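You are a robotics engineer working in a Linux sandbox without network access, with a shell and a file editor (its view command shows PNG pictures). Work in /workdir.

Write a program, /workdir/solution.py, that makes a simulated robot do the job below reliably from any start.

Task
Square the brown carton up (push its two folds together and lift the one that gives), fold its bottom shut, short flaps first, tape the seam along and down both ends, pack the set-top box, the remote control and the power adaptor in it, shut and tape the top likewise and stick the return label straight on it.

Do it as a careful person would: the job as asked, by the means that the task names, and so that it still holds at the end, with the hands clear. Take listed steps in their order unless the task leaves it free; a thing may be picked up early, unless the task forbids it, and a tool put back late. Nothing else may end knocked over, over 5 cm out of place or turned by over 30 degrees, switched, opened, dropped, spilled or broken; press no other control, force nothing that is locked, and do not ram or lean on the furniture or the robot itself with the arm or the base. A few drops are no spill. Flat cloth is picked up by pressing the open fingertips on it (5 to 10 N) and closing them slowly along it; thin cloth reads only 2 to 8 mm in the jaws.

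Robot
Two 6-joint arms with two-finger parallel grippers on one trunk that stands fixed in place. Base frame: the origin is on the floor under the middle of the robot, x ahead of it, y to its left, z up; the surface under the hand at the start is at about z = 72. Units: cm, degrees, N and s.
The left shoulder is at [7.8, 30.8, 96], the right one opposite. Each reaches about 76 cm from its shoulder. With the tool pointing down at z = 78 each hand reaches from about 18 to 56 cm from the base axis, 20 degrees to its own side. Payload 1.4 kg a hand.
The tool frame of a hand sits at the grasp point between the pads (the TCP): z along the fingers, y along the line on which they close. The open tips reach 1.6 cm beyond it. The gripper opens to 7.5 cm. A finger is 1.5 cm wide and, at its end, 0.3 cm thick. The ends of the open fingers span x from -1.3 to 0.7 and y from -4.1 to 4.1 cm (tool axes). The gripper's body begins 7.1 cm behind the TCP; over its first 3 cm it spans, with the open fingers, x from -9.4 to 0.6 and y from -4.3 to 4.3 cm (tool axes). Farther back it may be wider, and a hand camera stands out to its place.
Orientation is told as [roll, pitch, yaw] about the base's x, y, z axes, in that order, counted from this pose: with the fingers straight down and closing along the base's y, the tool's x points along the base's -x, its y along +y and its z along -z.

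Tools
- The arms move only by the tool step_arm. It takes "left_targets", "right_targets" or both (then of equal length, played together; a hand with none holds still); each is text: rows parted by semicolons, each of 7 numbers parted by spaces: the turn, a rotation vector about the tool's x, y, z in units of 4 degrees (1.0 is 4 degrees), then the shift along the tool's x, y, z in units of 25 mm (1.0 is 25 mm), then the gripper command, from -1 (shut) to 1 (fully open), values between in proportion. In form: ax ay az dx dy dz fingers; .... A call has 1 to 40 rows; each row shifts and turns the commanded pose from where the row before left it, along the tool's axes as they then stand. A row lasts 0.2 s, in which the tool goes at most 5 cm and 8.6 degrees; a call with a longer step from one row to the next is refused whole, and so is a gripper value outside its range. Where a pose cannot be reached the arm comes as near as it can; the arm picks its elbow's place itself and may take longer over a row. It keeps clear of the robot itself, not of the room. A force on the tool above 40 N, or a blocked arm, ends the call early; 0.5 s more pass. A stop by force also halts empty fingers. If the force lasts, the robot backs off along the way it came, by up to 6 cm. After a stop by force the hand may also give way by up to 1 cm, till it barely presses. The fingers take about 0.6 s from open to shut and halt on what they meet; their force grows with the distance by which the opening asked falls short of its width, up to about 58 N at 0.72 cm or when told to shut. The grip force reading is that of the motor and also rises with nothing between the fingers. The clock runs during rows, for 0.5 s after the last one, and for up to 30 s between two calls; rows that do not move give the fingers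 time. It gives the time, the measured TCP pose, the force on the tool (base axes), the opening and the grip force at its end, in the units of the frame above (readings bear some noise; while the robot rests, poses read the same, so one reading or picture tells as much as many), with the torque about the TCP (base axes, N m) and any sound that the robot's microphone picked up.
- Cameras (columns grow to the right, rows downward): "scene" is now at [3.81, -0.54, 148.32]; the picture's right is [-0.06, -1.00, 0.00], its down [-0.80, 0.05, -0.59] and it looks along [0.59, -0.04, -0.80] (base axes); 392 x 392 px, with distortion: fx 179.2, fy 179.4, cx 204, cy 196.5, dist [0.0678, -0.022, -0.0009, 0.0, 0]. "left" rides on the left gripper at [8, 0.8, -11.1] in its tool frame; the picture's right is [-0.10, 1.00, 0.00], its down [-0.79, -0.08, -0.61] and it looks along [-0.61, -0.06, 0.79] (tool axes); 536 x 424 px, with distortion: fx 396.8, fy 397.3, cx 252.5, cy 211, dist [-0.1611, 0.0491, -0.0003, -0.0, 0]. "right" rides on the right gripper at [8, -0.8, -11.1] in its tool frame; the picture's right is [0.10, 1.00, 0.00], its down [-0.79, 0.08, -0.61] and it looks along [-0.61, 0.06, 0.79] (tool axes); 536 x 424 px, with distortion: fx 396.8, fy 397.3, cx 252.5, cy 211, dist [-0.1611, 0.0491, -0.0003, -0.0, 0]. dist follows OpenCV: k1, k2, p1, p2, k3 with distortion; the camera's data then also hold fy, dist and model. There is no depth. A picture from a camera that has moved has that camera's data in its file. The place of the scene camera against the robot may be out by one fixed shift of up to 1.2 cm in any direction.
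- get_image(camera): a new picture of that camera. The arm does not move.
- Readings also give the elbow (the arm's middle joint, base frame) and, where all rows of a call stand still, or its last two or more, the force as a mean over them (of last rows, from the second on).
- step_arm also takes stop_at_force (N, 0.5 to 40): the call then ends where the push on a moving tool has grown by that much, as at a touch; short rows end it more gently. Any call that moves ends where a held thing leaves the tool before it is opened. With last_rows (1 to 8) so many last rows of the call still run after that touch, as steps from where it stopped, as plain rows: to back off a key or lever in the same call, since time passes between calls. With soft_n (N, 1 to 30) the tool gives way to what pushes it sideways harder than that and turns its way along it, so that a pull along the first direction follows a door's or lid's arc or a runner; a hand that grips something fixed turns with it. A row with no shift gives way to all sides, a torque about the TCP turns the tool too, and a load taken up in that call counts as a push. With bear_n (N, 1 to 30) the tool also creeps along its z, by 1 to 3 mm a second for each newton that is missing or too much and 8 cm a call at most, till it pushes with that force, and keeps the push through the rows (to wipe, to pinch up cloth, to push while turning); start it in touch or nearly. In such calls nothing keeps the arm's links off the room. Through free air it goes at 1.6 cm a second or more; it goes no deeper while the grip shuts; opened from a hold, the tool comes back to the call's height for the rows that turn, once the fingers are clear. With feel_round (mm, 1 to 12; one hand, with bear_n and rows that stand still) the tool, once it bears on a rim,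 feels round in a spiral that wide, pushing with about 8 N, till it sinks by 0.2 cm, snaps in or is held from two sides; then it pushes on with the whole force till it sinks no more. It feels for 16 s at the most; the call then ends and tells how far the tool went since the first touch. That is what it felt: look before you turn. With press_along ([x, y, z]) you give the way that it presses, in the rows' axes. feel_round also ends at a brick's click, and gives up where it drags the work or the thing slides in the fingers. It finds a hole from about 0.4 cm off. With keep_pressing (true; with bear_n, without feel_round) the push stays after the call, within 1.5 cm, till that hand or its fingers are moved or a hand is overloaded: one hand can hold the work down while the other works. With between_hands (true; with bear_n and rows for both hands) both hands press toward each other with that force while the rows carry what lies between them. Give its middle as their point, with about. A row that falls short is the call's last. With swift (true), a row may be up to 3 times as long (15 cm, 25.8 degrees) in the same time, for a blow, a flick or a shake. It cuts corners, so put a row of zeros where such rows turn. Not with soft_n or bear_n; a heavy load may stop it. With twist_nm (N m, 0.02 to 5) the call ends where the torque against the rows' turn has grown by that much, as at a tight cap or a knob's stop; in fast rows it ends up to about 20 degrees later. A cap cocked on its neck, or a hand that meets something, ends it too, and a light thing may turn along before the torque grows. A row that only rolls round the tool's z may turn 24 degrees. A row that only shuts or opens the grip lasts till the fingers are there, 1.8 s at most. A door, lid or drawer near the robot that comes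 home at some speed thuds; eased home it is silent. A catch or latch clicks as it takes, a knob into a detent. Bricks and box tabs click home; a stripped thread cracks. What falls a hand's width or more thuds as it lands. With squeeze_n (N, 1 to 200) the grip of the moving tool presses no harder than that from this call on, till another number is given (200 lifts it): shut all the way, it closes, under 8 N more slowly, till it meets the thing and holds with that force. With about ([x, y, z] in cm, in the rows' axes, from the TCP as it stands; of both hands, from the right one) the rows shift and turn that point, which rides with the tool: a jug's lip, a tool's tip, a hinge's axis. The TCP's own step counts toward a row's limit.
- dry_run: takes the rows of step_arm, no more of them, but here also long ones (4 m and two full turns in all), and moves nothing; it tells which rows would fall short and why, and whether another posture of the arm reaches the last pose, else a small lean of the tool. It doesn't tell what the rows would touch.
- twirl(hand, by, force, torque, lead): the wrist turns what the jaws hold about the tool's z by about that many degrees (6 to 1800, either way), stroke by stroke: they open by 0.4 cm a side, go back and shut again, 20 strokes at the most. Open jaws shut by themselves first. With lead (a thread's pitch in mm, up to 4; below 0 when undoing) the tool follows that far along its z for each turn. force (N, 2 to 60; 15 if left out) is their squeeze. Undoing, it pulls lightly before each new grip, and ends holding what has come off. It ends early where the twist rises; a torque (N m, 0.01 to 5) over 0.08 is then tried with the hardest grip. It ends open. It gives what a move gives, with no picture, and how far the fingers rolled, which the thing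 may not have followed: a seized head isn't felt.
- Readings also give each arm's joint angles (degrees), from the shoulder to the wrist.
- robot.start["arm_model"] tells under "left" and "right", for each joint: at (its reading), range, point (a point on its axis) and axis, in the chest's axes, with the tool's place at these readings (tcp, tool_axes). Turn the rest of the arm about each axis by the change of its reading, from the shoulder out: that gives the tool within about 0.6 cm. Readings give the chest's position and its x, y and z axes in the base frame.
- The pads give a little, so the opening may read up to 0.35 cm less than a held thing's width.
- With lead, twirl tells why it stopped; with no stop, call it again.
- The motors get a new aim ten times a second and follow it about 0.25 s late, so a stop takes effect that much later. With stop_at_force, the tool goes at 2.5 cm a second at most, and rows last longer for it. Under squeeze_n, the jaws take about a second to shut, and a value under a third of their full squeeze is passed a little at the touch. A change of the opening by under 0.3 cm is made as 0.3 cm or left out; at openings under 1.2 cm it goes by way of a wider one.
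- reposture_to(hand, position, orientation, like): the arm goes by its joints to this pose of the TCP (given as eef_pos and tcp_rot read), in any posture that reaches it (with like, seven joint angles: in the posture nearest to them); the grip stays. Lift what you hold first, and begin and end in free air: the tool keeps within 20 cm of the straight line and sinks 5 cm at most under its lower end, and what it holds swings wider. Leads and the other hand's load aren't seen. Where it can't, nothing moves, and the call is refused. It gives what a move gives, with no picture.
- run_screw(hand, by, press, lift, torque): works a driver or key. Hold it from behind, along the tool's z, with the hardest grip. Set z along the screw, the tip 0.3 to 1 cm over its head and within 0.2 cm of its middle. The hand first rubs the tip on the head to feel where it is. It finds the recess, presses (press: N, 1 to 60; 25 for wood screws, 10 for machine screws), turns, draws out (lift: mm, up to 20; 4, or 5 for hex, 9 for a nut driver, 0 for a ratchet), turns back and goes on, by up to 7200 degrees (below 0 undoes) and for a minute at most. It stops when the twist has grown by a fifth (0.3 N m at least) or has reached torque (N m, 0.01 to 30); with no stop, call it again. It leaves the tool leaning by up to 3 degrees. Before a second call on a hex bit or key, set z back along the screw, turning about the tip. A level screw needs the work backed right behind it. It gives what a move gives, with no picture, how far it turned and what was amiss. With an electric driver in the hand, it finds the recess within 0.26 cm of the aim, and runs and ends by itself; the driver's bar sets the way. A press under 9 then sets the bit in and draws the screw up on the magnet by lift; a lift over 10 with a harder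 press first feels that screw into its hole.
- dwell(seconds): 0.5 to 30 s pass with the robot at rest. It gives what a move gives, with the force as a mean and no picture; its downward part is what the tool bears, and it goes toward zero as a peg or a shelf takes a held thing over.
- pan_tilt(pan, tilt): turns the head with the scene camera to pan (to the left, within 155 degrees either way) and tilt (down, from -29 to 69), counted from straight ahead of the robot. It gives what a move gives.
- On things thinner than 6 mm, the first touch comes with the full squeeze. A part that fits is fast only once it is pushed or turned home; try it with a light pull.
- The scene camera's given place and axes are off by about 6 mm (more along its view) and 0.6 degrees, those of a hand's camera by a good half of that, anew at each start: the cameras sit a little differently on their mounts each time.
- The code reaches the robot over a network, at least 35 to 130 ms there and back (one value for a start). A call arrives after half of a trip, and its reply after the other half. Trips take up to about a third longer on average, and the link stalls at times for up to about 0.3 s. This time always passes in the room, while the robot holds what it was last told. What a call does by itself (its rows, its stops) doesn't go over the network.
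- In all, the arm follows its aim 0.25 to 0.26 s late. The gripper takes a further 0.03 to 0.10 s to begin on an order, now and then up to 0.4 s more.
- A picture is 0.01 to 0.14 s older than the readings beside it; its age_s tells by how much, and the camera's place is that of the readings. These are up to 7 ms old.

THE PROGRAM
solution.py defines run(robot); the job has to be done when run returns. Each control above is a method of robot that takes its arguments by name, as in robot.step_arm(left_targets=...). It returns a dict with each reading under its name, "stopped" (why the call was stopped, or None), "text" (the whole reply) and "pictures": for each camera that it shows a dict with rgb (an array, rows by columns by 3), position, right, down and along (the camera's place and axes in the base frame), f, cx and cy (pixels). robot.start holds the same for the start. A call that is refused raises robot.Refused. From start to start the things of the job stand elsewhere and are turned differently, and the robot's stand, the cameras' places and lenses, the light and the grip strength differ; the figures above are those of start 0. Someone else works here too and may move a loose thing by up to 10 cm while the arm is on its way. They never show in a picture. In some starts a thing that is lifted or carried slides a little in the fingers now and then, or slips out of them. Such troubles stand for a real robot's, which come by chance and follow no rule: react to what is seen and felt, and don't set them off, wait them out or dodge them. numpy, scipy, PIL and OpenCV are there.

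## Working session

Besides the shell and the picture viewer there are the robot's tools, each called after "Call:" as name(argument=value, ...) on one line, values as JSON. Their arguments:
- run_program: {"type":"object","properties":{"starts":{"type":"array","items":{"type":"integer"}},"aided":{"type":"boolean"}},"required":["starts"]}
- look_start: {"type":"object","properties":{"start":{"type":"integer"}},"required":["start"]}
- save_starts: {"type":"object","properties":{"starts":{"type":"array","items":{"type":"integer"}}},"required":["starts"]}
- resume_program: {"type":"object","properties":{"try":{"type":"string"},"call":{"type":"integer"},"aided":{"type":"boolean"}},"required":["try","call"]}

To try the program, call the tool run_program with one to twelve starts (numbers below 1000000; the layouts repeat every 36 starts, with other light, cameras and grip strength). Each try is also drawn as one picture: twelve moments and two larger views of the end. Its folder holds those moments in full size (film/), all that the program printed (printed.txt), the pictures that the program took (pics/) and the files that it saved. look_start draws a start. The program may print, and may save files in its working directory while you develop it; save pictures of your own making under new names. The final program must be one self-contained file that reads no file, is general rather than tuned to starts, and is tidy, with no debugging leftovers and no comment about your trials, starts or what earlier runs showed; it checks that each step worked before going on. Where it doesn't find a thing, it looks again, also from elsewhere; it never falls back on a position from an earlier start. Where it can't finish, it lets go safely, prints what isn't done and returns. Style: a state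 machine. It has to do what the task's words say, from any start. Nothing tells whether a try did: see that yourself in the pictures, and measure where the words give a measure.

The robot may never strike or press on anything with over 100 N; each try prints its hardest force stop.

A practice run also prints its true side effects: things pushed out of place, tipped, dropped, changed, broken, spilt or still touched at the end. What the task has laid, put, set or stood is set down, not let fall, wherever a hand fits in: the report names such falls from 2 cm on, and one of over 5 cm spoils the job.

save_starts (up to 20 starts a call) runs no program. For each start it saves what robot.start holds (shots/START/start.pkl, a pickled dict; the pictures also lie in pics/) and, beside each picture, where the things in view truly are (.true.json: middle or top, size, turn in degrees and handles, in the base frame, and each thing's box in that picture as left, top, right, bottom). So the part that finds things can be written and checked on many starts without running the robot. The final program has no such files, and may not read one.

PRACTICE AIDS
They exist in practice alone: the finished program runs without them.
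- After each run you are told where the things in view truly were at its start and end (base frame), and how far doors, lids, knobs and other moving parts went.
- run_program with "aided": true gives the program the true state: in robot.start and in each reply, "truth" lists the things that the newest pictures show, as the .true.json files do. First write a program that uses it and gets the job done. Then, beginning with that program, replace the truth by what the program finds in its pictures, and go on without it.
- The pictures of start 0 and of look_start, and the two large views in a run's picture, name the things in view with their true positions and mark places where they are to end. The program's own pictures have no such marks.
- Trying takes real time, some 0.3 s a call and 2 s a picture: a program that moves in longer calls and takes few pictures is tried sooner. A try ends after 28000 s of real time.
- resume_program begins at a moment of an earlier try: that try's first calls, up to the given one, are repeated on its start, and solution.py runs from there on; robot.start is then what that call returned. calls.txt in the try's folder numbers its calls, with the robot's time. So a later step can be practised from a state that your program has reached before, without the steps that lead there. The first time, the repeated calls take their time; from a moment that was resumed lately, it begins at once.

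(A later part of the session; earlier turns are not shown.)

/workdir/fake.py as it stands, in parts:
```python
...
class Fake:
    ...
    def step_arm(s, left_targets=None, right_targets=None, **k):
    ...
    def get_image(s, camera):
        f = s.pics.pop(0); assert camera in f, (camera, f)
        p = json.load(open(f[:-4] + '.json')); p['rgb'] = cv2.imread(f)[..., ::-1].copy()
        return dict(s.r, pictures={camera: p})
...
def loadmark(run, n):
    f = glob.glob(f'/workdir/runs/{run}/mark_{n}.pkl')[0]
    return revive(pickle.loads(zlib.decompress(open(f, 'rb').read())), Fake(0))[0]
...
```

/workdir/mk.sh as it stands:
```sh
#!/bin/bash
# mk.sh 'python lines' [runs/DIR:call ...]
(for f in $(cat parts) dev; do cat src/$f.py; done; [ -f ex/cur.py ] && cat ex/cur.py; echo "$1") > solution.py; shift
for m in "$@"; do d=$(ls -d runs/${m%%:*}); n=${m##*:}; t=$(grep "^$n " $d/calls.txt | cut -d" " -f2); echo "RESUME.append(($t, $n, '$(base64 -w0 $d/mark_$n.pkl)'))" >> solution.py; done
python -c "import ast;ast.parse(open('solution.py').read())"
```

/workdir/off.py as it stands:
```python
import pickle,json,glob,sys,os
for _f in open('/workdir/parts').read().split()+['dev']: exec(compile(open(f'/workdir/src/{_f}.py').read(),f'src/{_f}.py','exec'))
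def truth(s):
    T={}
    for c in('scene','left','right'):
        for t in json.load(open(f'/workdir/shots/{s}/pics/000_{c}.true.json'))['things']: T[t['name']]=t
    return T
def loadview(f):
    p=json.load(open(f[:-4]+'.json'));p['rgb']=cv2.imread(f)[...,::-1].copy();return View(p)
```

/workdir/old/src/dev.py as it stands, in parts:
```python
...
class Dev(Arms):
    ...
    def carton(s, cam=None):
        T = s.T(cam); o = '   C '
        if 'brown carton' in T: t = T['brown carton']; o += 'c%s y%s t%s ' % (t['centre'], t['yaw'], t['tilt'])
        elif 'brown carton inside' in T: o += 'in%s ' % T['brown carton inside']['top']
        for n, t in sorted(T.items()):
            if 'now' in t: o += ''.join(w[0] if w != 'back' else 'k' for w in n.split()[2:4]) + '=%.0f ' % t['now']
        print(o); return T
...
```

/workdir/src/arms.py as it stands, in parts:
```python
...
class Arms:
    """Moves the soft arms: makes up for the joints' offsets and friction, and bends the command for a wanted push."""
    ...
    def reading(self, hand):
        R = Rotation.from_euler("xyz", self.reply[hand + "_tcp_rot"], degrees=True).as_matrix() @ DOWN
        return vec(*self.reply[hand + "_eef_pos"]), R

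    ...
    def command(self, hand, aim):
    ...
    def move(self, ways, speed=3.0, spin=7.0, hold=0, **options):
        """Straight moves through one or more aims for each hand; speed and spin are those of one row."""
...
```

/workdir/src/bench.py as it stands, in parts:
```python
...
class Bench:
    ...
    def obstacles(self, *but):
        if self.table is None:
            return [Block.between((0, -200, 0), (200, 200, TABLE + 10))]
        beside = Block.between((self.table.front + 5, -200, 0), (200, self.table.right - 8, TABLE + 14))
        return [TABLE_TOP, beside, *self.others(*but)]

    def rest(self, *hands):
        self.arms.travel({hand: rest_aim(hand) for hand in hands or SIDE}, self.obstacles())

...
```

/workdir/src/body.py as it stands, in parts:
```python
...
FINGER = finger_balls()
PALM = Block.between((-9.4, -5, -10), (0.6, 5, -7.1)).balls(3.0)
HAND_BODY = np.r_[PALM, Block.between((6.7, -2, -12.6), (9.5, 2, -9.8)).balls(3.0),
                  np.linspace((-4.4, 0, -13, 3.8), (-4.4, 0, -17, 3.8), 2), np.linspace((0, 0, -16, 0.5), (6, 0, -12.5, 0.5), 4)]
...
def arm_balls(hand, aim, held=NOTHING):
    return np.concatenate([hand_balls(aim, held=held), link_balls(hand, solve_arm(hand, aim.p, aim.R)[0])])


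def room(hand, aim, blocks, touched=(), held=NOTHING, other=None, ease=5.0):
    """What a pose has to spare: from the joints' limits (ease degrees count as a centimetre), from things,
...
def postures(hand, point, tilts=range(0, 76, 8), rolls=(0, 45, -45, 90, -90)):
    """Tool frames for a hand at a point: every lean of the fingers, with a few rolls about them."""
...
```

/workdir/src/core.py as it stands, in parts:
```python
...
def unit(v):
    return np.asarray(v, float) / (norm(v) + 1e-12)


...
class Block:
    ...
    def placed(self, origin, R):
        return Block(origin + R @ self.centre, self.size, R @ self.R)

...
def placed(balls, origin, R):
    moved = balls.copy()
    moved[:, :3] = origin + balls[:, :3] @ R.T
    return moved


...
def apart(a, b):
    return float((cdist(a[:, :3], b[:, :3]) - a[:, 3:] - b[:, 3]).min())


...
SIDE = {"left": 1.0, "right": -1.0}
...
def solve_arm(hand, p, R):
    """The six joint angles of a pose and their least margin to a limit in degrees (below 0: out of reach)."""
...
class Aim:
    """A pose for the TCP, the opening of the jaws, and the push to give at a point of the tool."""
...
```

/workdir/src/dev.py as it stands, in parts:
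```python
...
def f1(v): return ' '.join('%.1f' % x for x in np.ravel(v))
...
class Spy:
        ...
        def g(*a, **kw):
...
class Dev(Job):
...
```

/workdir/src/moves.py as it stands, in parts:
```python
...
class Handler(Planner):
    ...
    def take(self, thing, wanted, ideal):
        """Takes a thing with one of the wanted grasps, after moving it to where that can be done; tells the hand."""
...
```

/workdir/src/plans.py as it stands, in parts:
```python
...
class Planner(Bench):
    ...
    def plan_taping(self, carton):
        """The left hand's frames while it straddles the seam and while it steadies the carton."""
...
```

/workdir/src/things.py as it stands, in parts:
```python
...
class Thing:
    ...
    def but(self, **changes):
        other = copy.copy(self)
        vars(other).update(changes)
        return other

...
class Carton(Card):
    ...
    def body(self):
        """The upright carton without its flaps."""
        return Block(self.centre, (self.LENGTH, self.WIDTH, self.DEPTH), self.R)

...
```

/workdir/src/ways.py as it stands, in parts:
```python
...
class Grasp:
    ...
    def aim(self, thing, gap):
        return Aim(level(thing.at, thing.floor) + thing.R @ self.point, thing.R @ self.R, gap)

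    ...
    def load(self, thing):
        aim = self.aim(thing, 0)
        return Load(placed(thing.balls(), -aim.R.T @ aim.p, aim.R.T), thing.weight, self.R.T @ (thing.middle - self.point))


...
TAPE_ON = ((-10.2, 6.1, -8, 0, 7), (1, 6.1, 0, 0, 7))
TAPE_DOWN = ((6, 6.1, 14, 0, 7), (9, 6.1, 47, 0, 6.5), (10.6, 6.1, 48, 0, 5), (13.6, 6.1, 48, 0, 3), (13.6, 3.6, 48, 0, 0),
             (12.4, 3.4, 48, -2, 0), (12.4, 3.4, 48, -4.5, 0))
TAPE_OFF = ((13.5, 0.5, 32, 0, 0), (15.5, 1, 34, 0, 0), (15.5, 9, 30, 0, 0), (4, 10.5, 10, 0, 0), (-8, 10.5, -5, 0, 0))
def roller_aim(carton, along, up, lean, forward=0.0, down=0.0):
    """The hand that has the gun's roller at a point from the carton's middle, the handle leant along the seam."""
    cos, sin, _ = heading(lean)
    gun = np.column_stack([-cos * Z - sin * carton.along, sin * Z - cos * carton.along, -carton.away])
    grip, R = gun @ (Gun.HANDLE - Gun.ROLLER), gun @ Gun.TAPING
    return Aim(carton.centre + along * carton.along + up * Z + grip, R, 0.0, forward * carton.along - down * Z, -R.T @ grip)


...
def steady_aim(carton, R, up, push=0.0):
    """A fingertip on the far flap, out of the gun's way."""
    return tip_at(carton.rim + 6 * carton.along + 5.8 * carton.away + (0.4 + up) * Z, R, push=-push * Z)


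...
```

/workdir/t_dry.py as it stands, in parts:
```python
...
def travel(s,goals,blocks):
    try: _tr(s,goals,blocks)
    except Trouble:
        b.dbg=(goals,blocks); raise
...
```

View /workdir/runs/112_start4/film.png

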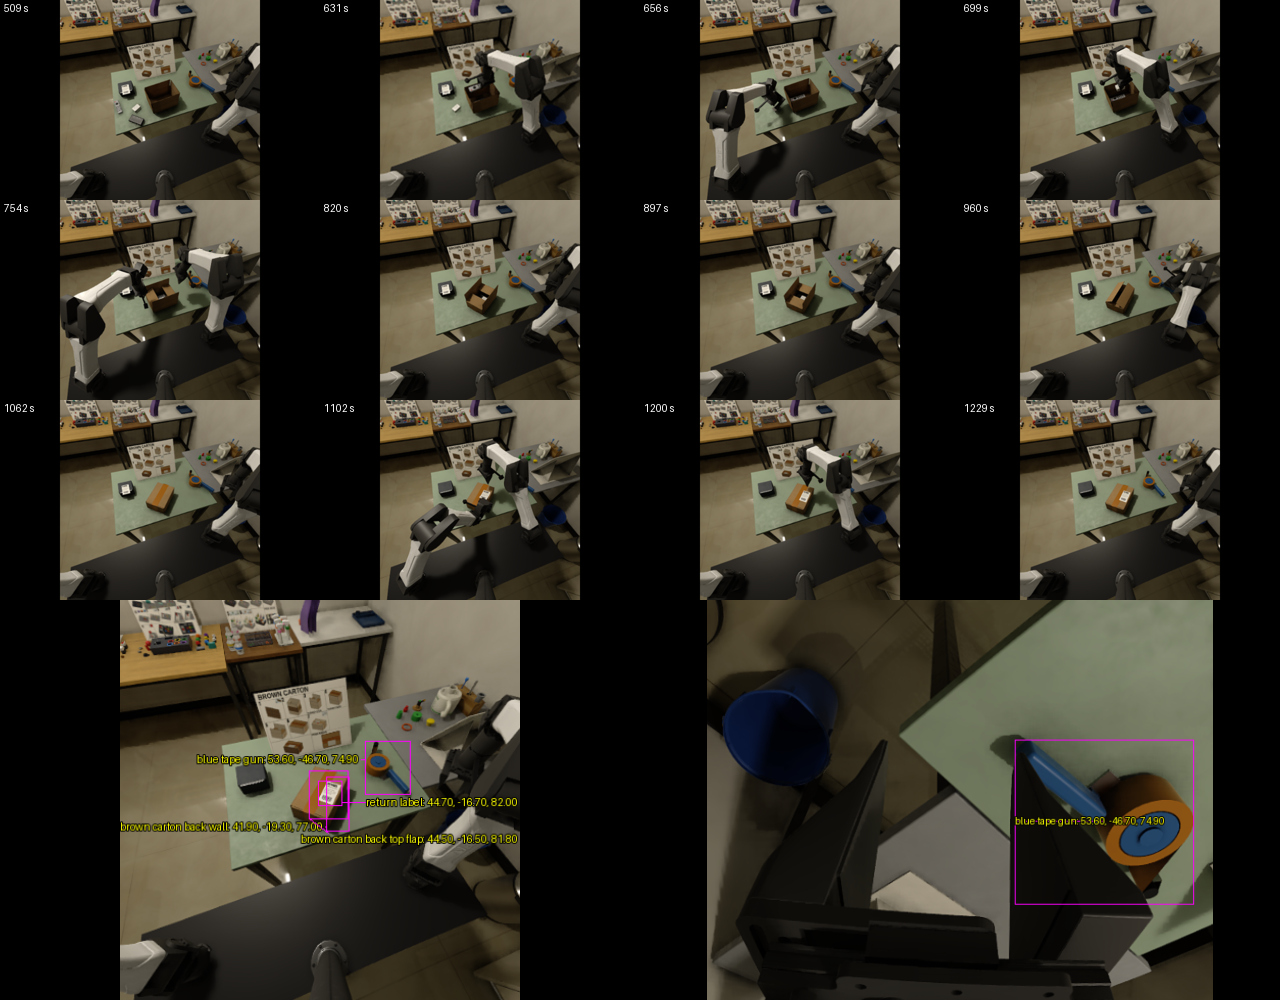

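```bash
cd /workdir && ./mk.sh "MOST_TROUBLES=3; AWAY=True"
```

```text
(no output)
```

Call:
run_program(starts=[0,1,2,3], aided=true)

```text
start 0: the program ran to its end; ended at 1269 s after 706 calls; force stops 0; side effects: rt carton front top is still touched; rt gun is still touched; picture: runs/115_start0/film.png
truly, at the start (base frame, cm): brown carton middle [39.0, -19.2, 72.2], turned -83.0 degrees; set-top box middle [38.2, 1.4, 73.4], turned -180.0 degrees; brown carton inside top [34.8, -19.7, 79.8], turned -83.0 degrees; remote control middle [46.2, 11.0, 73.0], turned 36.0 degrees; power adaptor middle [52.3, -1.2, 73.5], turned 46.0 degrees; return label middle [67.7, 4.7, 79.5], turned -96.0 degrees; brown carton left bottom flap middle [30.4, -16.7, 72.8], turned to 0.0 degrees (shut 90.0, open 0.0); brown carton left wall middle [38.6, -15.8, 72.8], turned to 2.0 degrees (shut 90.0, open 0.0); brown carton front bottom flap middle [30.4, -20.2, 72.2], turned to 0.0 degrees (shut 90.0, open 0.0); brown carton left top flap middle [46.8, -14.8, 72.8], turned to 0.0 degrees (shut 90.0, open 0.0); brown carton back bottom flap middle [32.1, -35.1, 73.1], turned to 0.0 degrees (shut 90.0, open 0.0); brown carton front top flap middle [47.6, -18.3, 72.2], turned to 0.0 degrees (shut 90.0, open 0.0); brown carton back wall middle [40.7, -34.1, 73.1], turned to 178.0 degrees (shut 90.0, open 0.0); brown carton back top flap middle [49.3, -33.2, 73.1], turned to 0.0 degrees (shut 90.0, open 0.0); blue tape gun middle [52.7, -55.8, 74.9], turned 0.0 degrees
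truly, at the end (base frame, cm): brown carton middle [52.9, -6.2, 77.0], turned -48.0 degrees; brown carton left top flap middle [42.3, -5.9, 81.3], turned to 91.1 degrees (shut 90.0, open 0.0); blue tape gun middle [32.5, 2.7, 95.6], turned -46.0 degrees; brown carton front top flap middle [50.1, -8.8, 81.8], turned to 90.4 degrees (shut 90.0, open 0.0); brown carton back top flap middle [44.4, -14.0, 81.8], turned to 90.1 degrees (shut 90.0, open 0.0); brown carton back wall middle [41.5, -16.5, 77.0], turned to 90.3 degrees (shut 90.0, open 0.0); label feeder middle [71.0, 4.3, 75.7], turned -96.0 degrees
truly, parts that move: brown carton left bottom flap turns from 90 (shut) to 0 (open) degrees: 0 at the start, 0 to 152.3 on the way, 89.7 at the end; brown carton left wall turns from 90 (shut) to 0 (open) degrees: 2 at the start, 2 to 135 on the way, 89.7 at the end; brown carton front bottom flap turns from 90 (shut) to 0 (open) degrees: 0 at the start, 0 to 90.5 on the way, 90.1 at the end; brown carton left top flap turns from 90 (shut) to 0 (open) degrees: 0 at the start, 0 to 150.6 on the way, 91.1 at the end; brown carton back bottom flap turns from 90 (shut) to 0 (open) degrees: 0 at the start, 0 to 90.5 on the way, 90.1 at the end; brown carton front top flap turns from 90 (shut) to 0 (open) degrees: 0 at the start, -2.3 to 90.4 on the way, 90.4 at the end; brown carton back wall turns from 90 (shut) to 0 (open) degrees: 178 at the start, 45 to 178 on the way, 90.3 at the end; brown carton back top flap turns from 90 (shut) to 0 (open) degrees: 0 at the start, 0 to 90.4 on the way, 90.1 at the end
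gauge -1.7 -1.6
40 stow_gun; 66 make_room: flat e[0.4 -1.1 1.0] w2
77 make_room: flat e[0.1 -0.0 -0.5] w2
79 square: T0 @44,-24,88 e[0.2 0.2 -0.1 -0.4] w93/93 f-0,-0,0,0
102 tumble: T0 @39,-21,85 e[0.4 0.3 -4.6 -3.9] w86/95 f-0,-0,0,0
114 tumble: T1 @39,-21,89 e[0.4 0.2 0.0 -0.2] w86/86 f-0,-0,0,0
115 fetch_gun; lag0.1>148 137 fold_short: T1 @39,-21,89 e[0.8 0.4 0.0 2.9] w90/85 f93,86,1,0
lag-0.2>90 163 fold_long: T1 @43,-19,132 e[0.3 -0.2 0.0 -2.9] w87/90 f92,89,53,53
#257 snap; 200 tape: T1 @43,-19,132 e[0.1 0.1 0.0 0.4] w90/91 f92,91,90,90
269 tumble: T1 @43,-21,95 e[0.2 0.2 4.7 -1.9] w90/90 f-,-,90,90
297 tumble: T2 @43,-21,95 e[0.7 0.4 2.8 -1.9] w90/90 f-,0,1,1
310 tumble: T3 @43,-21,96 e[0.5 0.2 0.2 -1.1] w90/90 f-,0,1,1
pack: a thing near the hands has been moved
312 pack: T3 @43,-21,96 e[0.3 0.1 0.2 -0.8] w90/90 f-,0,1,1 
328 pack: T3 @43,-21,96 e[1.5 0.2 0.2 -1.2] w90/90 f-0,0,-1,1 set[-0.0 -3.6 2.1 1]
360 pack: T3 @42,-21,96 e[0.4 0.2 0.2 -0.9] w90/90 f-0,0,-1,1 set[-0.3 -3.3 2.1 2] rem[1.2 3.0 1.7 -0]
413 pack: T3 @42,-21,97 e[0.4 0.1 0.2 -0.4] w90/90 f-0,0,-1,0 set[-0.1 -3.2 2.1 1] rem[1.3 3.1 1.7 -1] pow[-0.5 -1.9 5.0 -87]
477 pack: T3 @42,-21,97 e[0.4 0.1 0.2 -0.4] w90/90 f-0,0,-1,0 set[-0.1 -3.2 2.1 1] rem[1.3 3.1 1.7 -1] pow[-0.5 -1.9 5.0 -87]
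lag-0.1>148 478 fold_short: T3 @42,-21,97 e[0.3 0.3 0.2 0.1] w90/90 f92,90,-1,1
lag-0.2>90 504 fold_long: T3 @45,-16,131 e[0.4 0.1 0.2 -0.5] w90/90 f-,90,-,53
#581 snap, rip; #582 snap;   #583 right arm can: row 13 (row 13: the arm would meet the other arm; s
tape: an arm was stopped
540 tape: T3 @45,-15,129 e[-0.2 -3.6 0.2 -1.1] w90/90 f-,-,-,90
#628 snap; #647 snap; tape: the tape's end is loose
594 tape: T3 @46,-13,132 e[0.2 -0.0 0.2 0.3] w90/90 f-,-,-,90
#704 snap;   #705 right arm can: row 13 (row 13: the arm would meet the other arm; s
tape: an arm was stopped
gave up
662 tape: T3 @46,-13,132 e[0.2 -0.1 0.2 -0.4] w90/90 f91,-,90,90
Not done: stick the label on

start 1: the program ran to its end; ended at 647 s after 328 calls; force stops 0; side effects: none; picture: runs/115_start1/film.png
truly, at the start (base frame, cm): brown carton middle [41.7, -8.0, 72.2], turned -109.0 degrees; set-top box middle [28.8, 12.3, 73.4], turned -92.0 degrees; brown carton inside top [37.7, -6.6, 79.8], turned -109.0 degrees; remote control middle [38.0, 16.5, 73.0], turned -92.0 degrees; power adaptor middle [46.8, 15.2, 73.5], turned -157.0 degrees; return label middle [61.1, 12.6, 79.5], turned -91.0 degrees; brown carton back bottom flap middle [28.6, -19.3, 73.1], turned to 0.0 degrees (shut 90.0, open 0.0); brown carton back wall middle [36.8, -22.2, 73.1], turned to 178.0 degrees (shut 90.0, open 0.0); brown carton front bottom flap middle [33.5, -5.2, 72.2], turned to 0.0 degrees (shut 90.0, open 0.0); brown carton left bottom flap middle [35.0, -2.0, 72.8], turned to 0.0 degrees (shut 90.0, open 0.0); brown carton left wall middle [42.8, -4.7, 72.8], turned to 2.0 degrees (shut 90.0, open 0.0); brown carton back top flap middle [45.0, -25.0, 73.1], turned to 0.0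 degrees (shut 90.0, open 0.0); brown carton front top flap middle [49.9, -10.8, 72.2], turned to 0.0 degrees (shut 90.0, open 0.0); brown carton left top flap middle [50.6, -7.4, 72.8], turned to 0.0 degrees (shut 90.0, open 0.0); blue tape gun middle [47.9, -42.2, 74.9], turned 13.0 degrees; label feeder middle [64.4, 12.6, 75.7], turned -91.0 degrees
truly, at the end (base frame, cm): brown carton middle [39.2, -17.7, 84.4], turned -59.0 degrees; brown carton inside top [45.8, -13.8, 88.6], turned -59.0 degrees; remote control middle [38.0, 16.5, 73.0], turned -92.0 degrees; power adaptor middle [46.8, 15.2, 73.5], turned -157.0 degrees; blue tape gun middle [47.3, -52.6, 74.9], turned 33.0 degrees; brown carton front bottom flap middle [42.5, -15.8, 89.2], turned to 90.3 degrees (shut 90.0, open 0.0); brown carton right top flap middle [51.6, -23.5, 76.2], turned to -0.0 degrees (shut 90.0, open 0.0)
truly, parts that move: brown carton back bottom flap turns from 90 (shut) to 0 (open) degrees: 0 at the start, 0 to 90.4 on the way, 90.3 at the end; brown carton back wall turns from 90 (shut) to 0 (open) degrees: 178 at the start, 45 to 178 on the way, 91.4 at the end; brown carton front bottom flap turns from 90 (shut) to 0 (open) degrees: 0 at the start, 0 to 90.5 on the way, 90.3 at the end; brown carton left bottom flap turns from 90 (shut) to 0 (open) degrees: 0 at the start, 0 to 154.1 on the way, 93 at the end; brown carton left wall turns from 90 (shut) to 0 (open) degrees: 2 at the start, 2 to 135 on the way, 88.6 at the end; brown carton back top flap turns from 90 (shut) to 0 (open) degrees: 0 at the start, 0 to 1.1 on the way, 1 at the end; brown carton front top flap turns from 90 (shut) to 0 (open) degrees: 0 at the start, -0.8 to 1.4 on the way, 0.3 at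 the end; brown carton left top flap turns from 90 (shut) to 0 (open) degrees: 0 at the start, 0 to 0 on the way, -0 at the end
gauge -1.4 -0.4
40 stow_gun; 62 make_room: flat e[0.5 -1.6 2.0] w2
74 make_room: flat e[-0.0 0.0 -0.6] w2
76 square: T0 @40,-11,87 e[0.2 -0.1 -0.1 -0.6] w93/93 f-,-0,-,0
98 tumble: T0 @41,-11,95 e[-0.1 0.1 -4.6 -4.7] w85/93 f-,-0,0,-
110 tumble: T1 @42,-11,100 e[0.4 0.1 0.0 0.6] w85/85 f-,-0,0,-
111 fetch_gun; lag0.1>148 139 fold_short: T1 @42,-11,99 e[0.6 0.4 0.0 3.0] w88/84 f-,88,1,-
lag-0.2>90 162 fold_long: ?
  #248 right arm can: row 1 (row 1: the arm would meet the other arm; sho
tape: an arm was stopped
#251 snap; 198 tape: T1 @44,-16,130 e[-3.4 -1.9 0.0 -12.7] w89/76 f93,91,90,-
tape: the tape gun was missed
260 tape: ?
  #302 right arm can: row 26 (row 26: the arm is stretched; short by 1.1 
tape: an arm was stopped on its way
282 tape: T1 @47,-14,144 e[1.0 -1.1 0.0 3.2] w89/85 f-,91,90,-
  #316 right arm can: row 1 (row 1: joint 4 at its end (1 is at the shoul
  #327 right arm can: row 18 (row 18: joint 4 at its end (1 is at the sho
tape: an arm was stopped on its way
gave up
313 tape: T1 @45,-15,124 e[0.6 -0.6 0.0 2.8] w89/83 f-,90,90,-
Not done: shut and tape its bottom

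start 2: the program ran to its end; ended at 535 s after 308 calls; force stops 0; side effects: none; picture: runs/115_start2/film.png
truly, at the start (base frame, cm): set-top box middle [27.1, 12.0, 73.4], turned 79.0 degrees; brown carton inside top [35.9, -13.5, 79.8], turned -89.0 degrees; remote control middle [44.3, 14.0, 73.0], turned -1.0 degrees; power adaptor middle [38.8, 6.1, 73.5], turned -13.0 degrees; return label middle [58.0, 9.2, 79.5], turned -99.0 degrees; brown carton front bottom flap middle [31.4, -13.6, 72.2], turned to 0.0 degrees (shut 90.0, open 0.0); brown carton left bottom flap middle [31.8, -10.1, 72.8], turned to 0.0 degrees (shut 90.0, open 0.0); brown carton back bottom flap middle [31.7, -28.6, 73.1], turned to 0.0 degrees (shut 90.0, open 0.0); brown carton left wall middle [40.0, -9.9, 72.8], turned to 2.0 degrees (shut 90.0, open 0.0); brown carton back wall middle [40.3, -28.4, 73.1], turned to 178.0 degrees (shut 90.0, open 0.0); brown carton left top flap middle [48.3, -9.8, 72.8], turned to 0.0 degrees (shut 90.0, open 0.0); brown carton front top flap middle [48.7, -13.3, 72.2], turned to 0.0 degrees (shut 90.0, open 0.0); brown carton back top flap middle [48.9, -28.3, 73.1], turned to 0.0 degrees (shut 90.0, open 0.0); blue tape gun middle [44.7, -49.7, 74.9], turned 7.0 degrees
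truly, at the end (base frame, cm): brown carton middle [38.4, -19.0, 84.4], turned -51.0 degrees; brown carton inside top [44.4, -14.1, 88.6], turned -51.0 degrees; blue tape gun middle [44.3, -62.4, 74.9], turned 28.0 degrees; brown carton front bottom flap middle [41.4, -16.6, 89.2], turned to 90.3 degrees (shut 90.0, open 0.0); brown carton right bottom flap middle [48.7, -19.7, 88.8], turned to 90.0 degrees (shut 90.0, open 0.0); brown carton right wall middle [51.3, -22.6, 84.4], turned to 92.0 degrees (shut 90.0, open 0.0); brown carton right top flap middle [51.2, -22.6, 76.2], turned to -0.0 degrees (shut 90.0, open 0.0); brown carton back bottom flap middle [47.0, -11.3, 89.2], turned to 90.3 degrees (shut 90.0, open 0.0); brown carton left bottom flap middle [39.6, -8.1, 88.7], turned to 92.5 degrees (shut 90.0, open 0.0)
truly, parts that move: brown carton front bottom flap turns from 90 (shut) to 0 (open) degrees: 0 at the start, -1.4 to 90.4 on the way, 90.3 at the end; brown carton left bottom flap turns from 90 (shut) to 0 (open) degrees: 0 at the start, 0 to 152.5 on the way, 92.5 at the end; brown carton back bottom flap turns from 90 (shut) to 0 (open) degrees: 0 at the start, -1.2 to 90.4 on the way, 90.3 at the end; brown carton left wall turns from 90 (shut) to 0 (open) degrees: 2 at the start, 2 to 135 on the way, 92 at the end; brown carton back wall turns from 90 (shut) to 0 (open) degrees: 178 at the start, 45 to 178 on the way, 87.6 at the end; brown carton left top flap turns from 90 (shut) to 0 (open) degrees: 0 at the start, 0 to 0 on the way, -0 at the end; brown carton front top flap turns from 90 (shut) to 0 (open) degrees: 0 at the start, 0 to 1.7 on the way, 1.2 at the end; brown carton back top flap turns from 90 (shut) to 0 (open) degrees: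 0 at the start, 0 to 1.3 on the way, 1.2 at the end
gauge -1.2 -0.9
40 stow_gun; 62 make_room: flat e[-1.2 -1.5 0.0] w2
74 make_room: flat e[0.1 0.0 -1.1] w2
76 square: T0 @39,-17,89 e[0.3 0.1 -0.1 -0.4] w93/93 f-,-0,0,0
100 tumble: T0 @43,-15,95 e[0.6 0.2 -4.6 -1.9] w87/95 f-,-0,0,0
113 tumble: T1 @43,-15,98 e[0.3 0.2 0.0 0.7] w87/85 f-,-0,0,0
114 fetch_gun; lag-0.2>148 139 fold_short: T1 @43,-15,98 e[0.7 -0.2 0.0 2.0] w92/85 f-,90,-1,-1
lag-0.3>90 165 fold_long: ?
#247 snap, rip; #251 snap; tape: the tape does not run all along the seam
198 tape: T1 @43,-15,129 e[-0.1 0.1 0.0 0.5] w92/85 f92,90,90,90
STOP 279 row 6 (right hand): the held thing left the tool
tape: an arm was stopped
266 tape: T1 @43,-15,130 e[-0.2 0.1 0.0 0.7] w92/85 f92,90,90,90
STOP 302 row 6 (right hand): the held thing left the tool
tape: an arm was stopped on its way
283 tape: T1 @43,-15,130 e[-0.2 0.1 0.0 0.6] w92/85 f92,90,90,90
tape: the tape gun is out of reach
gave up
306 tape: T1 @43,-15,130 e[-0.2 0.1 0.0 0.6] w92/85 f92,90,90,90
Not done: pack the set-top box

start 3: the program ran to its end; ended at 812 s after 487 calls; force stops 0; side effects: none; picture: runs/115_start3/film.png
truly, at the start (base frame, cm): brown carton middle [49.0, -8.7, 72.2], turned -90.0 degrees; set-top box middle [41.5, 9.3, 73.4], turned -4.0 degrees; brown carton inside top [44.8, -8.7, 79.8], turned -90.0 degrees; remote control middle [44.9, 19.2, 73.0], turned -18.0 degrees; power adaptor middle [53.1, 9.0, 73.5], turned -86.0 degrees; return label middle [63.8, 12.8, 79.5], turned -90.0 degrees; brown carton left bottom flap middle [40.8, -5.2, 72.8], turned to 0.0 degrees (shut 90.0, open 0.0); brown carton front bottom flap middle [40.4, -8.7, 72.2], turned to 0.0 degrees (shut 90.0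, open 0.0); brown carton back bottom flap middle [40.4, -23.7, 73.1], turned to 0.0 degrees (shut 90.0, open 0.0); brown carton left wall middle [49.0, -5.2, 72.8], turned to 2.0 degrees (shut 90.0, open 0.0); brown carton back wall middle [49.0, -23.7, 73.1], turned to 178.0 degrees (shut 90.0, open 0.0); brown carton left top flap middle [57.2, -5.2, 72.8], turned to 0.0 degrees (shut 90.0, open 0.0); brown carton front top flap middle [57.6, -8.7, 72.2], turned to 0.0 degrees (shut 90.0, open 0.0); brown carton back top flap middle [57.6, -23.7, 73.1], turned to 0.0 degrees (shut 90.0, open 0.0)
truly, at the end (base frame, cm): power adaptor middle [34.4, 5.1, 73.5], turned -105.0 degrees; return label middle [63.8, 12.8, 79.5], turned -90.0 degrees; label feeder middle [67.1, 12.8, 75.7], turned -90.0 degrees
truly, parts that move: brown carton left bottom flap turns from 90 (shut) to 0 (open) degrees: 0 at the start, 0 to 153.1 on the way, 89.9 at the end; brown carton front bottom flap turns from 90 (shut) to 0 (open) degrees: 0 at the start, 0 to 90.4 on the way, 90.2 at the end; brown carton back bottom flap turns from 90 (shut) to 0 (open) degrees: 0 at the start, 0 to 90.4 on the way, 90.1 at the end; brown carton left wall turns from 90 (shut) to 0 (open) degrees: 2 at the start, 2 to 135 on the way, 87.5 at the end; brown carton back wall turns from 90 (shut) to 0 (open) degrees: 178 at the start, 45 to 178 on the way, 92.5 at the end; brown carton left top flap turns from 90 (shut) to 0 (open) degrees: 0 at the start, 0 to 0 on the way, -0 at the end; brown carton front top flap turns from 90 (shut) to 0 (open) degrees: 0 at the start, -0.6 to 2.2 on the way, 1.4 at the end; brown carton back top flap turns from 90 (shut) to 0 (open) degrees: 0 at the start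, -1 to 0.9 on the way, 0.6 at the end
gauge -0.1 0.3
40 stow_gun; 63 make_room: flat e[-1.4 -1.3 1.0] w2
74 make_room: flat e[0.1 -0.1 0.1] w2
76 square: T0 @45,-13,89 e[0.2 -0.1 -0.1 1.1] w93/94 f-,0,-,0
101 tumble: T0 @43,-15,95 e[0.1 -0.1 -4.6 -0.8] w88/95 f-,0,0,0
116 tumble: T1 @43,-15,98 e[0.1 0.1 0.0 2.4] w88/86 f-,0,0,0
117 fetch_gun; lag0.0>148 144 fold_short: T1 @43,-15,98 e[0.2 0.2 0.0 4.2] w90/86 f-,90,1,0
lag-0.3>90 166 fold_long: ?
#238 snap; 203 tape: T1 @45,-15,137 e[0.1 -0.1 0.0 2.8] w88/86 f93,90,90,-
  #254 left  rm can: row 21 (row 21: the arm would meet the robot's body;
251 tumble: T1 @45,-13,85 e[-0.0 -0.3 4.7 0.1] w88/90 f-,-,-,-
269 tumble: T2 @45,-15,95 e[0.3 -0.2 2.8 1.6] w88/90 f-,-0,-,1
282 tumble: T3 @45,-15,96 e[0.0 0.2 0.2 2.9] w88/90 f-,-0,-,1
284 pack: T3 @45,-15,96 e[1.5 -0.0 0.2 0.5] w88/90 f-0,-0,-1,1 set[0.5 -3.4 2.1 -0]
335 pack: T3 @44,-14,97 e[-0.6 0.4 0.2 -1.7] w88/90 f-0,-0,1,1 set[-0.2 -2.3 2.1 1] rem[2.2 4.2 1.7 0]
pack: the power adaptor has been moved
385 pack: T3 @44,-15,101 e[0.2 0.1 0.2 2.3] w88/90 f-,-0,-,1 set[0.5 -3.0 2.1 -3] rem[2.4 3.6 1.7 -4]
pack: the power adaptor is not to be seen
401 pack: T3 @44,-15,101 e[0.0 0.4 0.2 2.3] w88/90 f-,-0,-,1 
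pack: the power adaptor is not to be seen
456 pack: T3 @44,-15,101 e[0.1 0.5 0.2 2.2] w88/90 f-,-0,-,1 
pack: the power adaptor is not to be seen
gave up
471 pack: T3 @44,-15,101 e[0.1 0.5 0.2 2.2] w88/90 f-,-0,1,- 
Not done: pack the power adaptor
```

```bash
cd /workdir && cat > /tmp/a.py <<'E'
from fake import *
def part(i): n=2*len(FINGER); return 'finger' if i<n else 'palm' if i<n+len(PALM) else 'cam' if i<n+len(HAND_BODY)-6 else 'motor' if i<n+len(HAND_BODY)-4 else 'rod' if i<n+len(HAND_BODY) else 'link%d'%(i-n-len(HAND_BODY))
for run,n in (('115_start1',198),('115_start0',540),('115_start0',200),('115_start3',203),('115_start2',198),('112_start4',559)):
    j=loadmark(run,n); c=j.carton; A=j.arms; st,sd,sp=j.plan_taping(c); g=j.taping[0]; A.load['right']=g.load(j.gun)
    out=[]
    for row in TAPE_DOWN[1::2]+((12.4,0.3,48,-4.5,1),(12.4,0.3,35,-4,1))+TAPE_OFF:
        aims={'left':steady_aim(c,sd,0,16),'right':roller_aim(c,*row)}
        b=[arm_balls(h,Aim(*A.command(h,aims[h]),0)) for h in SIDE]; D=cdist(b[0][:,:3],b[1][:,:3])-b[0][:,3:]-b[1][:,3]; i,k=np.unravel_index(D.argmin(),D.shape)
        out.append('%.1f/%.1f %s-%s'%(apart(*[arm_balls(h,aims[h]) for h in SIDE]),D.min(),part(i)[:3]+part(i)[4:5]*('link' in part(i)),part(k)[:3]))
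    B=np.array([c.along,c.away,Z]); print(run,n,'%.1f'%sp,'z',f1(B@sd[:,2]),'x',f1(B@sd[:,0]),'|',', '.join(out))
E
python - < /tmp/a.py; sed -n '240,252p' runs/115_start1/calls.txt | tr '\n' ';'
```

```text
115_start1 198 0.7 z -0.4 -0.5 -0.7 x 0.9 -0.1 -0.5 | 8.8/7.5 lin5-fin, 7.4/6.5 lin4-fin, 8.5/7.7 lin5-fin, 9.2/9.0 lin1-pal, 9.3/8.5 lin6-fin, 9.5/6.4 lin5-fin, 8.7/6.4 lin5-fin, 6.4/7.3 lin4-fin, 11.1/17.4 lin7-fin, 19.2/26.1 lin8-fin
115_start0 540 1.6 z -0.5 -0.5 -0.7 x 0.9 -0.1 -0.5 | 9.6/6.6 lin5-fin, 7.8/5.7 lin2-fin, 9.6/7.0 lin1-fin, 9.3/8.9 lin2-fin, 9.1/7.0 lin6-fin, 9.4/4.8 lin5-fin, 9.8/5.5 lin5-fin, 6.6/4.3 lin4-fin, 11.1/16.3 lin7-fin, 19.2/26.2 lin8-fin
115_start0 200 0.6 z -0.4 -0.6 -0.7 x 0.9 -0.1 -0.5 | 9.0/6.8 lin5-fin, 8.8/5.6 lin4-fin, 9.8/6.8 lin5-fin, 10.3/8.9 lin5-fin, 9.6/7.2 lin5-fin, 9.9/5.9 lin5-fin, 10.4/5.7 lin4-fin, 7.2/8.2 lin4-fin, 11.0/16.4 lin7-fin, 19.0/24.7 lin8-fin
115_start3 203 1.8 z -0.4 -0.5 -0.7 x 0.9 -0.1 -0.5 | 8.8/7.2 lin5-fin, 8.0/5.8 lin4-fin, 8.9/6.9 lin5-fin, 9.8/8.8 lin2-fin, 9.4/7.1 lin6-fin, 9.6/5.5 lin5-fin, 9.2/5.6 lin5-fin, 6.6/6.4 lin5-fin, 11.0/14.5 lin8-fin, 19.1/24.6 lin8-fin
115_start2 198 0.5 z -0.4 -0.5 -0.7 x 0.9 -0.1 -0.5 | 9.2/7.6 lin5-fin, 8.4/6.6 lin4-fin, 9.5/7.8 lin5-fin, 10.0/9.6 lin1-fin, 9.4/8.1 lin6-fin, 9.7/6.3 lin5-fin, 9.6/6.5 lin5-fin, 6.9/6.7 lin4-fin, 11.0/16.5 lin7-fin, 19.1/25.4 lin8-fin
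112_start4 559 1.8 z -0.4 -0.5 -0.7 x 0.9 -0.1 -0.5 | 10.0/8.6 lin6-fin, 8.9/7.6 lin5-fin, 10.5/8.4 lin6-fin, 9.7/10.8 lin2-fin, 9.3/8.8 lin6-fin, 9.6/6.5 lin6-fin, 10.7/7.1 lin5-fin, 7.2/6.3 lin4-fin, 11.0/16.7 lin7-fin, 19.1/27.7 lin8-fin
240 417.8 s step_arm;241 420.4 s step_arm;242 422.8 s step_arm;243 423.6 s step_arm;244 424.6 s step_arm;245 425.4 s step_arm;246 427.2 s step_arm;247 435.9 s step_arm;248 436.7 s step_arm;249 437.6 s step_arm;250 439.2 s step_arm;251 448.1 s step_arm;252 449.1 s step_arm;
```

```bash
cd /workdir && cat > ex/cur.py <<'E'
def part(i): n=2*len(FINGER); return 'finger' if i<n else 'palm' if i<n+len(PALM) else 'cam' if i<n+len(HAND_BODY)-6 else 'motor' if i<n+len(HAND_BODY)-4 else 'rod' if i<n+len(HAND_BODY) else 'link%d'%(i-n-len(HAND_BODY))
def near(P, held):
    b=[arm_balls(h,Aim(*P[h],0)) for h in SIDE]; D=cdist(b[0][:,:3],b[1][:,:3])-b[0][:,3:]-b[1][:,3]; i,k=np.unravel_index(D.argmin(),D.shape)
    return '%.1f %s-%s gun %.1f' % (D.min(), part(i), part(k), apart(b[0], placed(held, *P['right'])))
_rs = Arms.resync
def resync(s, hand):
    if 'out of reach' in s.reply.get('text', ''):
        print([l[50:330] for l in s.reply['text'].split('\n') if 'out of reach' in l]); print('  sent', near(s.sent, s.load['right'].balls), '| read', near({h: s.reading(h) for h in SIDE}, s.load['right'].balls))
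        for h in SIDE: print('  ', h, f1(s.sent[h][0]), '|', f1(s.reading(h)[0]), '|', f1(s.reply[h + '_joint angles']), '|', f1(s.reply[h + '_elbow']), '|', f1(solve_arm(h, *s.reading(h))[0]))
        s.robot.get_image(camera='scene'); raise KeyError
    _rs(s, hand)
Arms.resync = resync
E
./mk.sh "STOP_AT=['tumble','peel']" 115_start1:198 115_start0:540; rm ex/cur.py
```

```text
(no output)
```

Call:
resume_program(try="115_start1", call=198, aided=true)

```text
start 1: the program ran to its end; ended at 485 s after 67 calls; force stops 0; side effects: none; picture: runs/116_start1/film.png
truly, at the start (base frame, cm): brown carton middle [41.7, -8.0, 72.2], turned -109.0 degrees; set-top box middle [28.8, 12.3, 73.4], turned -92.0 degrees; brown carton inside top [37.7, -6.6, 79.8], turned -109.0 degrees; remote control middle [38.0, 16.5, 73.0], turned -92.0 degrees; power adaptor middle [46.8, 15.2, 73.5], turned -157.0 degrees; return label middle [61.1, 12.6, 79.5], turned -91.0 degrees; brown carton back bottom flap middle [28.6, -19.3, 73.1], turned to 0.0 degrees (shut 90.0, open 0.0); brown carton back wall middle [36.8, -22.2, 73.1], turned to 178.0 degrees (shut 90.0, open 0.0); brown carton front bottom flap middle [33.5, -5.2, 72.2], turned to 0.0 degrees (shut 90.0, open 0.0); brown carton left bottom flap middle [35.0, -2.0, 72.8], turned to 0.0 degrees (shut 90.0, open 0.0); brown carton left wall middle [42.8, -4.7, 72.8], turned to 2.0 degrees (shut 90.0, open 0.0); brown carton back top flap middle [45.0, -25.0, 73.1], turned to 0.0 degrees (shut 90.0, open 0.0); brown carton front top flap middle [49.9, -10.8, 72.2], turned to 0.0 degrees (shut 90.0, open 0.0); brown carton left top flap middle [50.6, -7.4, 72.8], turned to 0.0 degrees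 (shut 90.0, open 0.0); blue tape gun middle [47.9, -42.2, 74.9], turned 13.0 degrees; label feeder middle [64.4, 12.6, 75.7], turned -91.0 degrees
truly, at the end (base frame, cm): brown carton middle [38.6, -20.1, 84.4], turned -49.0 degrees; brown carton inside top [44.4, -15.1, 88.6], turned -49.0 degrees; blue tape gun middle [39.7, -54.1, 74.9], turned 11.0 degrees; brown carton front bottom flap middle [41.5, -17.6, 89.2], turned to 90.4 degrees (shut 90.0, open 0.0); brown carton right bottom flap middle [49.1, -20.6, 88.7], turned to 92.2 degrees (shut 90.0, open 0.0); brown carton right wall middle [51.6, -23.5, 84.4], turned to 90.4 degrees (shut 90.0, open 0.0); brown carton right top flap middle [51.6, -23.5, 76.2], turned to -0.0 degrees (shut 90.0, open 0.0); brown carton left bottom flap middle [39.6, -9.4, 88.6], turned to 93.5 degrees (shut 90.0, open 0.0); brown carton back bottom flap middle [47.3, -12.4, 89.2], turned to 90.5 degrees (shut 90.0, open 0.0)
truly, parts that move: brown carton back bottom flap turns from 90 (shut) to 0 (open) degrees: 0 at the start, 0 to 90.5 on the way, 90.5 at the end; brown carton back wall turns from 90 (shut) to 0 (open) degrees: 178 at the start, 45 to 178 on the way, 89.6 at the end; brown carton front bottom flap turns from 90 (shut) to 0 (open) degrees: 0 at the start, 0 to 90.5 on the way, 90.4 at the end; brown carton left bottom flap turns from 90 (shut) to 0 (open) degrees: 0 at the start, 0 to 154.1 on the way, 93.5 at the end; brown carton left wall turns from 90 (shut) to 0 (open) degrees: 2 at the start, 2 to 135 on the way, 90.4 at the end; brown carton back top flap turns from 90 (shut) to 0 (open) degrees: 0 at the start, 0 to 1.1 on the way, 1 at the end; brown carton front top flap turns from 90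 (shut) to 0 (open) degrees: 0 at the start, -0.7 to 1.4 on the way, 1.4 at the end; brown carton left top flap turns from 90 (shut) to 0 (open) degrees: 0 at the start, 0 to 0 on the way, -0 at the end
#252 snap; 198 tape: T1 @43,-15,129 e[-0.0 0.0 0.0 -1.2] w90/77 f94,92,90,90
Not done: pack the set-top box
```

```bash
cd /workdir && cat > ex/cur.py <<'E'
def part(i): n=2*len(FINGER); return 'finger' if i<n else 'palm' if i<n+len(PALM) else 'cam' if i<n+len(HAND_BODY)-6 else 'motor' if i<n+len(HAND_BODY)-4 else 'rod' if i<n+len(HAND_BODY) else 'link%d'%(i-n-len(HAND_BODY))
def tape(job):
    A = job.arms; robot = A.robot._r; c = job.carton.but(at=job.carton.at); c.MIDDLES = (0, 92, 0, 0)
    steady = job.plan_taping(job.carton)[1]
    def probe(name, row):
        A.travel({'left': steady_aim(c, steady, -3), 'right': roller_aim(c, *row).but(-3 * c.away, gap=0)}, job.obstacles())
        def near(P):
            b=[arm_balls(h,Aim(*P[h],0)) for h in SIDE]; D=cdist(b[0][:,:3],b[1][:,:3])-b[0][:,3:]-b[1][:,3]; i,k=np.unravel_index(D.argmin(),D.shape); return D.min(), i, k, unit(b[0][i, :3] - b[1][k, :3])
        P = dict(A.sent); way = near(P)[3]
        for k in range(1, 30):
            A.reply = robot.step_arm(right_targets='0 0 0 %f %f %f -1' % tuple(P['right'][1].T @ (0.5 * way) / 2.5)); P['right'] = (P['right'][0] + 0.5 * way, P['right'][1])
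            if 'out of reach' in A.reply['text'] or A.reply['stopped']: break
        d, i, j, _ = near(P); g = A.load['right'].balls
        print(name, k, 'apart %.1f' % d, part(i), part(j), f1(way), 'gun %.1f' % (apart(arm_balls('left', Aim(*P['left'], 0)), placed(g, *P['right'])) if len(g) else 99), [l[70:150] for l in A.reply['text'].split('\n') if 'out of reach' in l][:1], A.reply['stopped'])
        A.resync('right'); A.move({'right': A.aim['right'].but(-8 * way)})
    probe('bare', (12.4, 2, 48)); probe('bare', (15.5, 9, 30))
    job.rest(); job.take(job.gun, job.taping, job.parking)
    probe('gun', (12.4, 2, 48)); probe('gun', (15.5, 9, 30))
Dev.tape = tape
E
./mk.sh "STOP_AT=['tumble','peel']" 115_start1:198; rm ex/cur.py
```

```text
(no output)
```

Call:
resume_program(try="115_start1", call=198, aided=true)

```text
start 1: the program ran to its end; ended at 465 s after 104 calls; force stops 0; side effects: rt gun is still touched; picture: runs/117_start1/film.png
truly, at the start (base frame, cm): brown carton middle [41.7, -8.0, 72.2], turned -109.0 degrees; set-top box middle [28.8, 12.3, 73.4], turned -92.0 degrees; brown carton inside top [37.7, -6.6, 79.8], turned -109.0 degrees; remote control middle [38.0, 16.5, 73.0], turned -92.0 degrees; power adaptor middle [46.8, 15.2, 73.5], turned -157.0 degrees; return label middle [61.1, 12.6, 79.5], turned -91.0 degrees; brown carton back bottom flap middle [28.6, -19.3, 73.1], turned to 0.0 degrees (shut 90.0, open 0.0); brown carton back wall middle [36.8, -22.2, 73.1], turned to 178.0 degrees (shut 90.0, open 0.0); brown carton front bottom flap middle [33.5, -5.2, 72.2], turned to 0.0 degrees (shut 90.0, open 0.0); brown carton left bottom flap middle [35.0, -2.0, 72.8], turned to 0.0 degrees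 (shut 90.0, open 0.0); brown carton left wall middle [42.8, -4.7, 72.8], turned to 2.0 degrees (shut 90.0, open 0.0); brown carton back top flap middle [45.0, -25.0, 73.1], turned to 0.0 degrees (shut 90.0, open 0.0); brown carton front top flap middle [49.9, -10.8, 72.2], turned to 0.0 degrees (shut 90.0, open 0.0); brown carton left top flap middle [50.6, -7.4, 72.8], turned to 0.0 degrees (shut 90.0, open 0.0); blue tape gun middle [47.9, -42.2, 74.9], turned 13.0 degrees; label feeder middle [64.4, 12.6, 75.7], turned -91.0 degrees
truly, at the end (base frame, cm): brown carton middle [38.4, -20.0, 84.4], turned -45.0 degrees; blue tape gun middle [33.6, -1.0, 120.8], turned -16.0 degrees; brown carton back bottom flap middle [47.5, -11.7, 91.5], turned to 53.3 degrees (shut 90.0, open 0.0); brown carton left bottom flap middle [38.7, -9.7, 88.6], turned to 93.6 degrees (shut 90.0, open 0.0); brown carton back wall middle [49.7, -9.5, 84.4], turned to 92.6 degrees (shut 90.0, open 0.0); brown carton front bottom flap middle [40.6, -17.8, 91.5], turned to 53.3 degrees (shut 90.0, open 0.0); brown carton left wall middle [36.1, -6.9, 84.4], turned to 87.4 degrees (shut 90.0, open 0.0); brown carton right bottom flap middle [49.4, -19.8, 88.8], turned to 89.6 degrees (shut 90.0, open 0.0); brown carton back top flap middle [49.6, -9.5, 75.8], turned to 1.1 degrees (shut 90.0, open 0.0); carton leaflet middle [77.2, -19.8, 85.3], turned -92.0 degrees
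truly, parts that move: brown carton back bottom flap turns from 90 (shut) to 0 (open) degrees: 0 at the start, 0 to 53.3 on the way, 53.3 at the end; brown carton back wall turns from 90 (shut) to 0 (open) degrees: 178 at the start, 92.6 to 178 on the way, 92.6 at the end; brown carton front bottom flap turns from 90 (shut) to 0 (open) degrees: 0 at the start, 0 to 54.2 on the way, 53.3 at the end; brown carton left bottom flap turns from 90 (shut) to 0 (open) degrees: 0 at the start, 0 to 93.6 on the way, 93.6 at the end; brown carton left wall turns from 90 (shut) to 0 (open) degrees: 2 at the start, 2 to 87.4 on the way, 87.4 at the end; brown carton back top flap turns from 90 (shut) to 0 (open) degrees: 0 at the start, 0 to 1.1 on the way, 1.1 at the end; brown carton front top flap turns from 90 (shut) to 0 (open) degrees: 0 at the start, 0 to 0.1 on the way, 0.1 at the end; brown carton left top flap turns from 90 (shut) to 0 (open) degrees: 0 at the start, 0 to 0 on the way, -0 at the end
bare 16 apart 2.5 link5 finger 0.6 0.7 0.4 gun 99.0 ['1: the arm would meet the other arm; short by 0.5 cm and 0.0 degrees)'] None
bare 21 apart -0.6 link5 finger 0.5 0.8 -0.3 gun 99.0 ['1: the arm would meet the other arm; short by 0.5 cm and 0.0 degrees)'] None
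gun 12 apart 3.3 link5 finger 0.6 0.8 0.3 gun 2.1 ['1: the arm would meet the other arm; short by 0.4 cm and 0.0 degrees)'] None
gun 27 apart -2.4 link5 finger 0.4 0.9 -0.4 gun -2.7 ['1: the arm would meet the other arm; short by 0.5 cm and 0.0 degrees)'] None
198 tape: T1 @43,-15,131 e[0.2 -0.2 0.0 -4.5] w87/91 f94,90,53,53
Not done: shut and tape its bottom
```

```bash
cd /workdir && cat > /tmp/a.py <<'E'
from fake import *
for run,n in (('115_start1',198),('115_start0',540)):
  j=loadmark(run,n); c=j.carton; g=j.taping[0].load(j.gun).balls; B=np.array([c.along,c.away,Z])
  rows=TAPE_ON[1:]+TAPE_DOWN+((12.4,0.3,48,-4.5,1),(12.4,0.3,30,-4,1))+TAPE_OFF
  H=np.concatenate([arm_balls('right',roller_aim(c,*r)) for r in rows]); G=np.concatenate([placed(g,roller_aim(c,*r).p,roller_aim(c,*r).R) for r in rows]); bl=j.obstacles(c,j.gun)
  for al in (6,3,9):
    res=[]
    for R in postures('left',c.rim,range(36,84,8),(0,30,-30,60,-60,90,-90)):
        a=steady_aim(c,R,0.3).but((al-6)*c.along); r=room('left',a,bl,[c.body()])
        if r>0.5: b=arm_balls('left',a); res.append((apart(b,H),apart(b,G),r,*(B@R[:,2]),*(B@R[:,0])))
    res=np.array(res); res=res[res[:,1]>2.5]
    for lim in (0.6,1.2): x=res[res[:,2]>lim]; print(run,al,lim,f1(x[x[:,0].argmax()]) if len(x) else '-')
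E
python - < /tmp/a.py
```

```text
115_start1 6 0.6 9.7 2.7 0.9 -0.5 -0.9 -0.2 0.3 -0.4 0.8
115_start1 6 1.2 9.3 2.8 1.4 -0.5 -0.9 -0.2 0.9 -0.5 0.0
115_start1 3 0.6 9.3 2.9 0.8 -0.6 -0.7 -0.2 0.8 -0.6 -0.2
115_start1 3 1.2 8.9 2.9 1.6 -0.6 -0.7 -0.4 0.8 -0.6 -0.2
115_start1 9 0.6 10.1 3.0 1.1 -0.5 -0.9 -0.2 0.5 -0.1 -0.8
115_start1 9 1.2 10.0 2.8 1.4 -0.5 -0.9 -0.2 0.9 -0.5 0.0
115_start0 6 0.6 9.4 2.7 0.9 -0.5 -0.8 -0.2 0.3 -0.4 0.8
115_start0 6 1.2 9.4 2.8 1.4 -0.5 -0.8 -0.2 0.9 -0.5 0.0
115_start0 3 0.6 9.0 2.9 0.8 -0.6 -0.7 -0.2 0.8 -0.6 -0.2
115_start0 3 1.2 8.7 2.9 1.5 -0.6 -0.7 -0.4 0.8 -0.6 -0.2
115_start0 9 0.6 10.0 3.0 1.1 -0.5 -0.8 -0.2 0.5 -0.1 -0.8
115_start0 9 1.2 9.7 2.9 1.8 -0.5 -0.8 -0.4 0.6 0.0 -0.8
```

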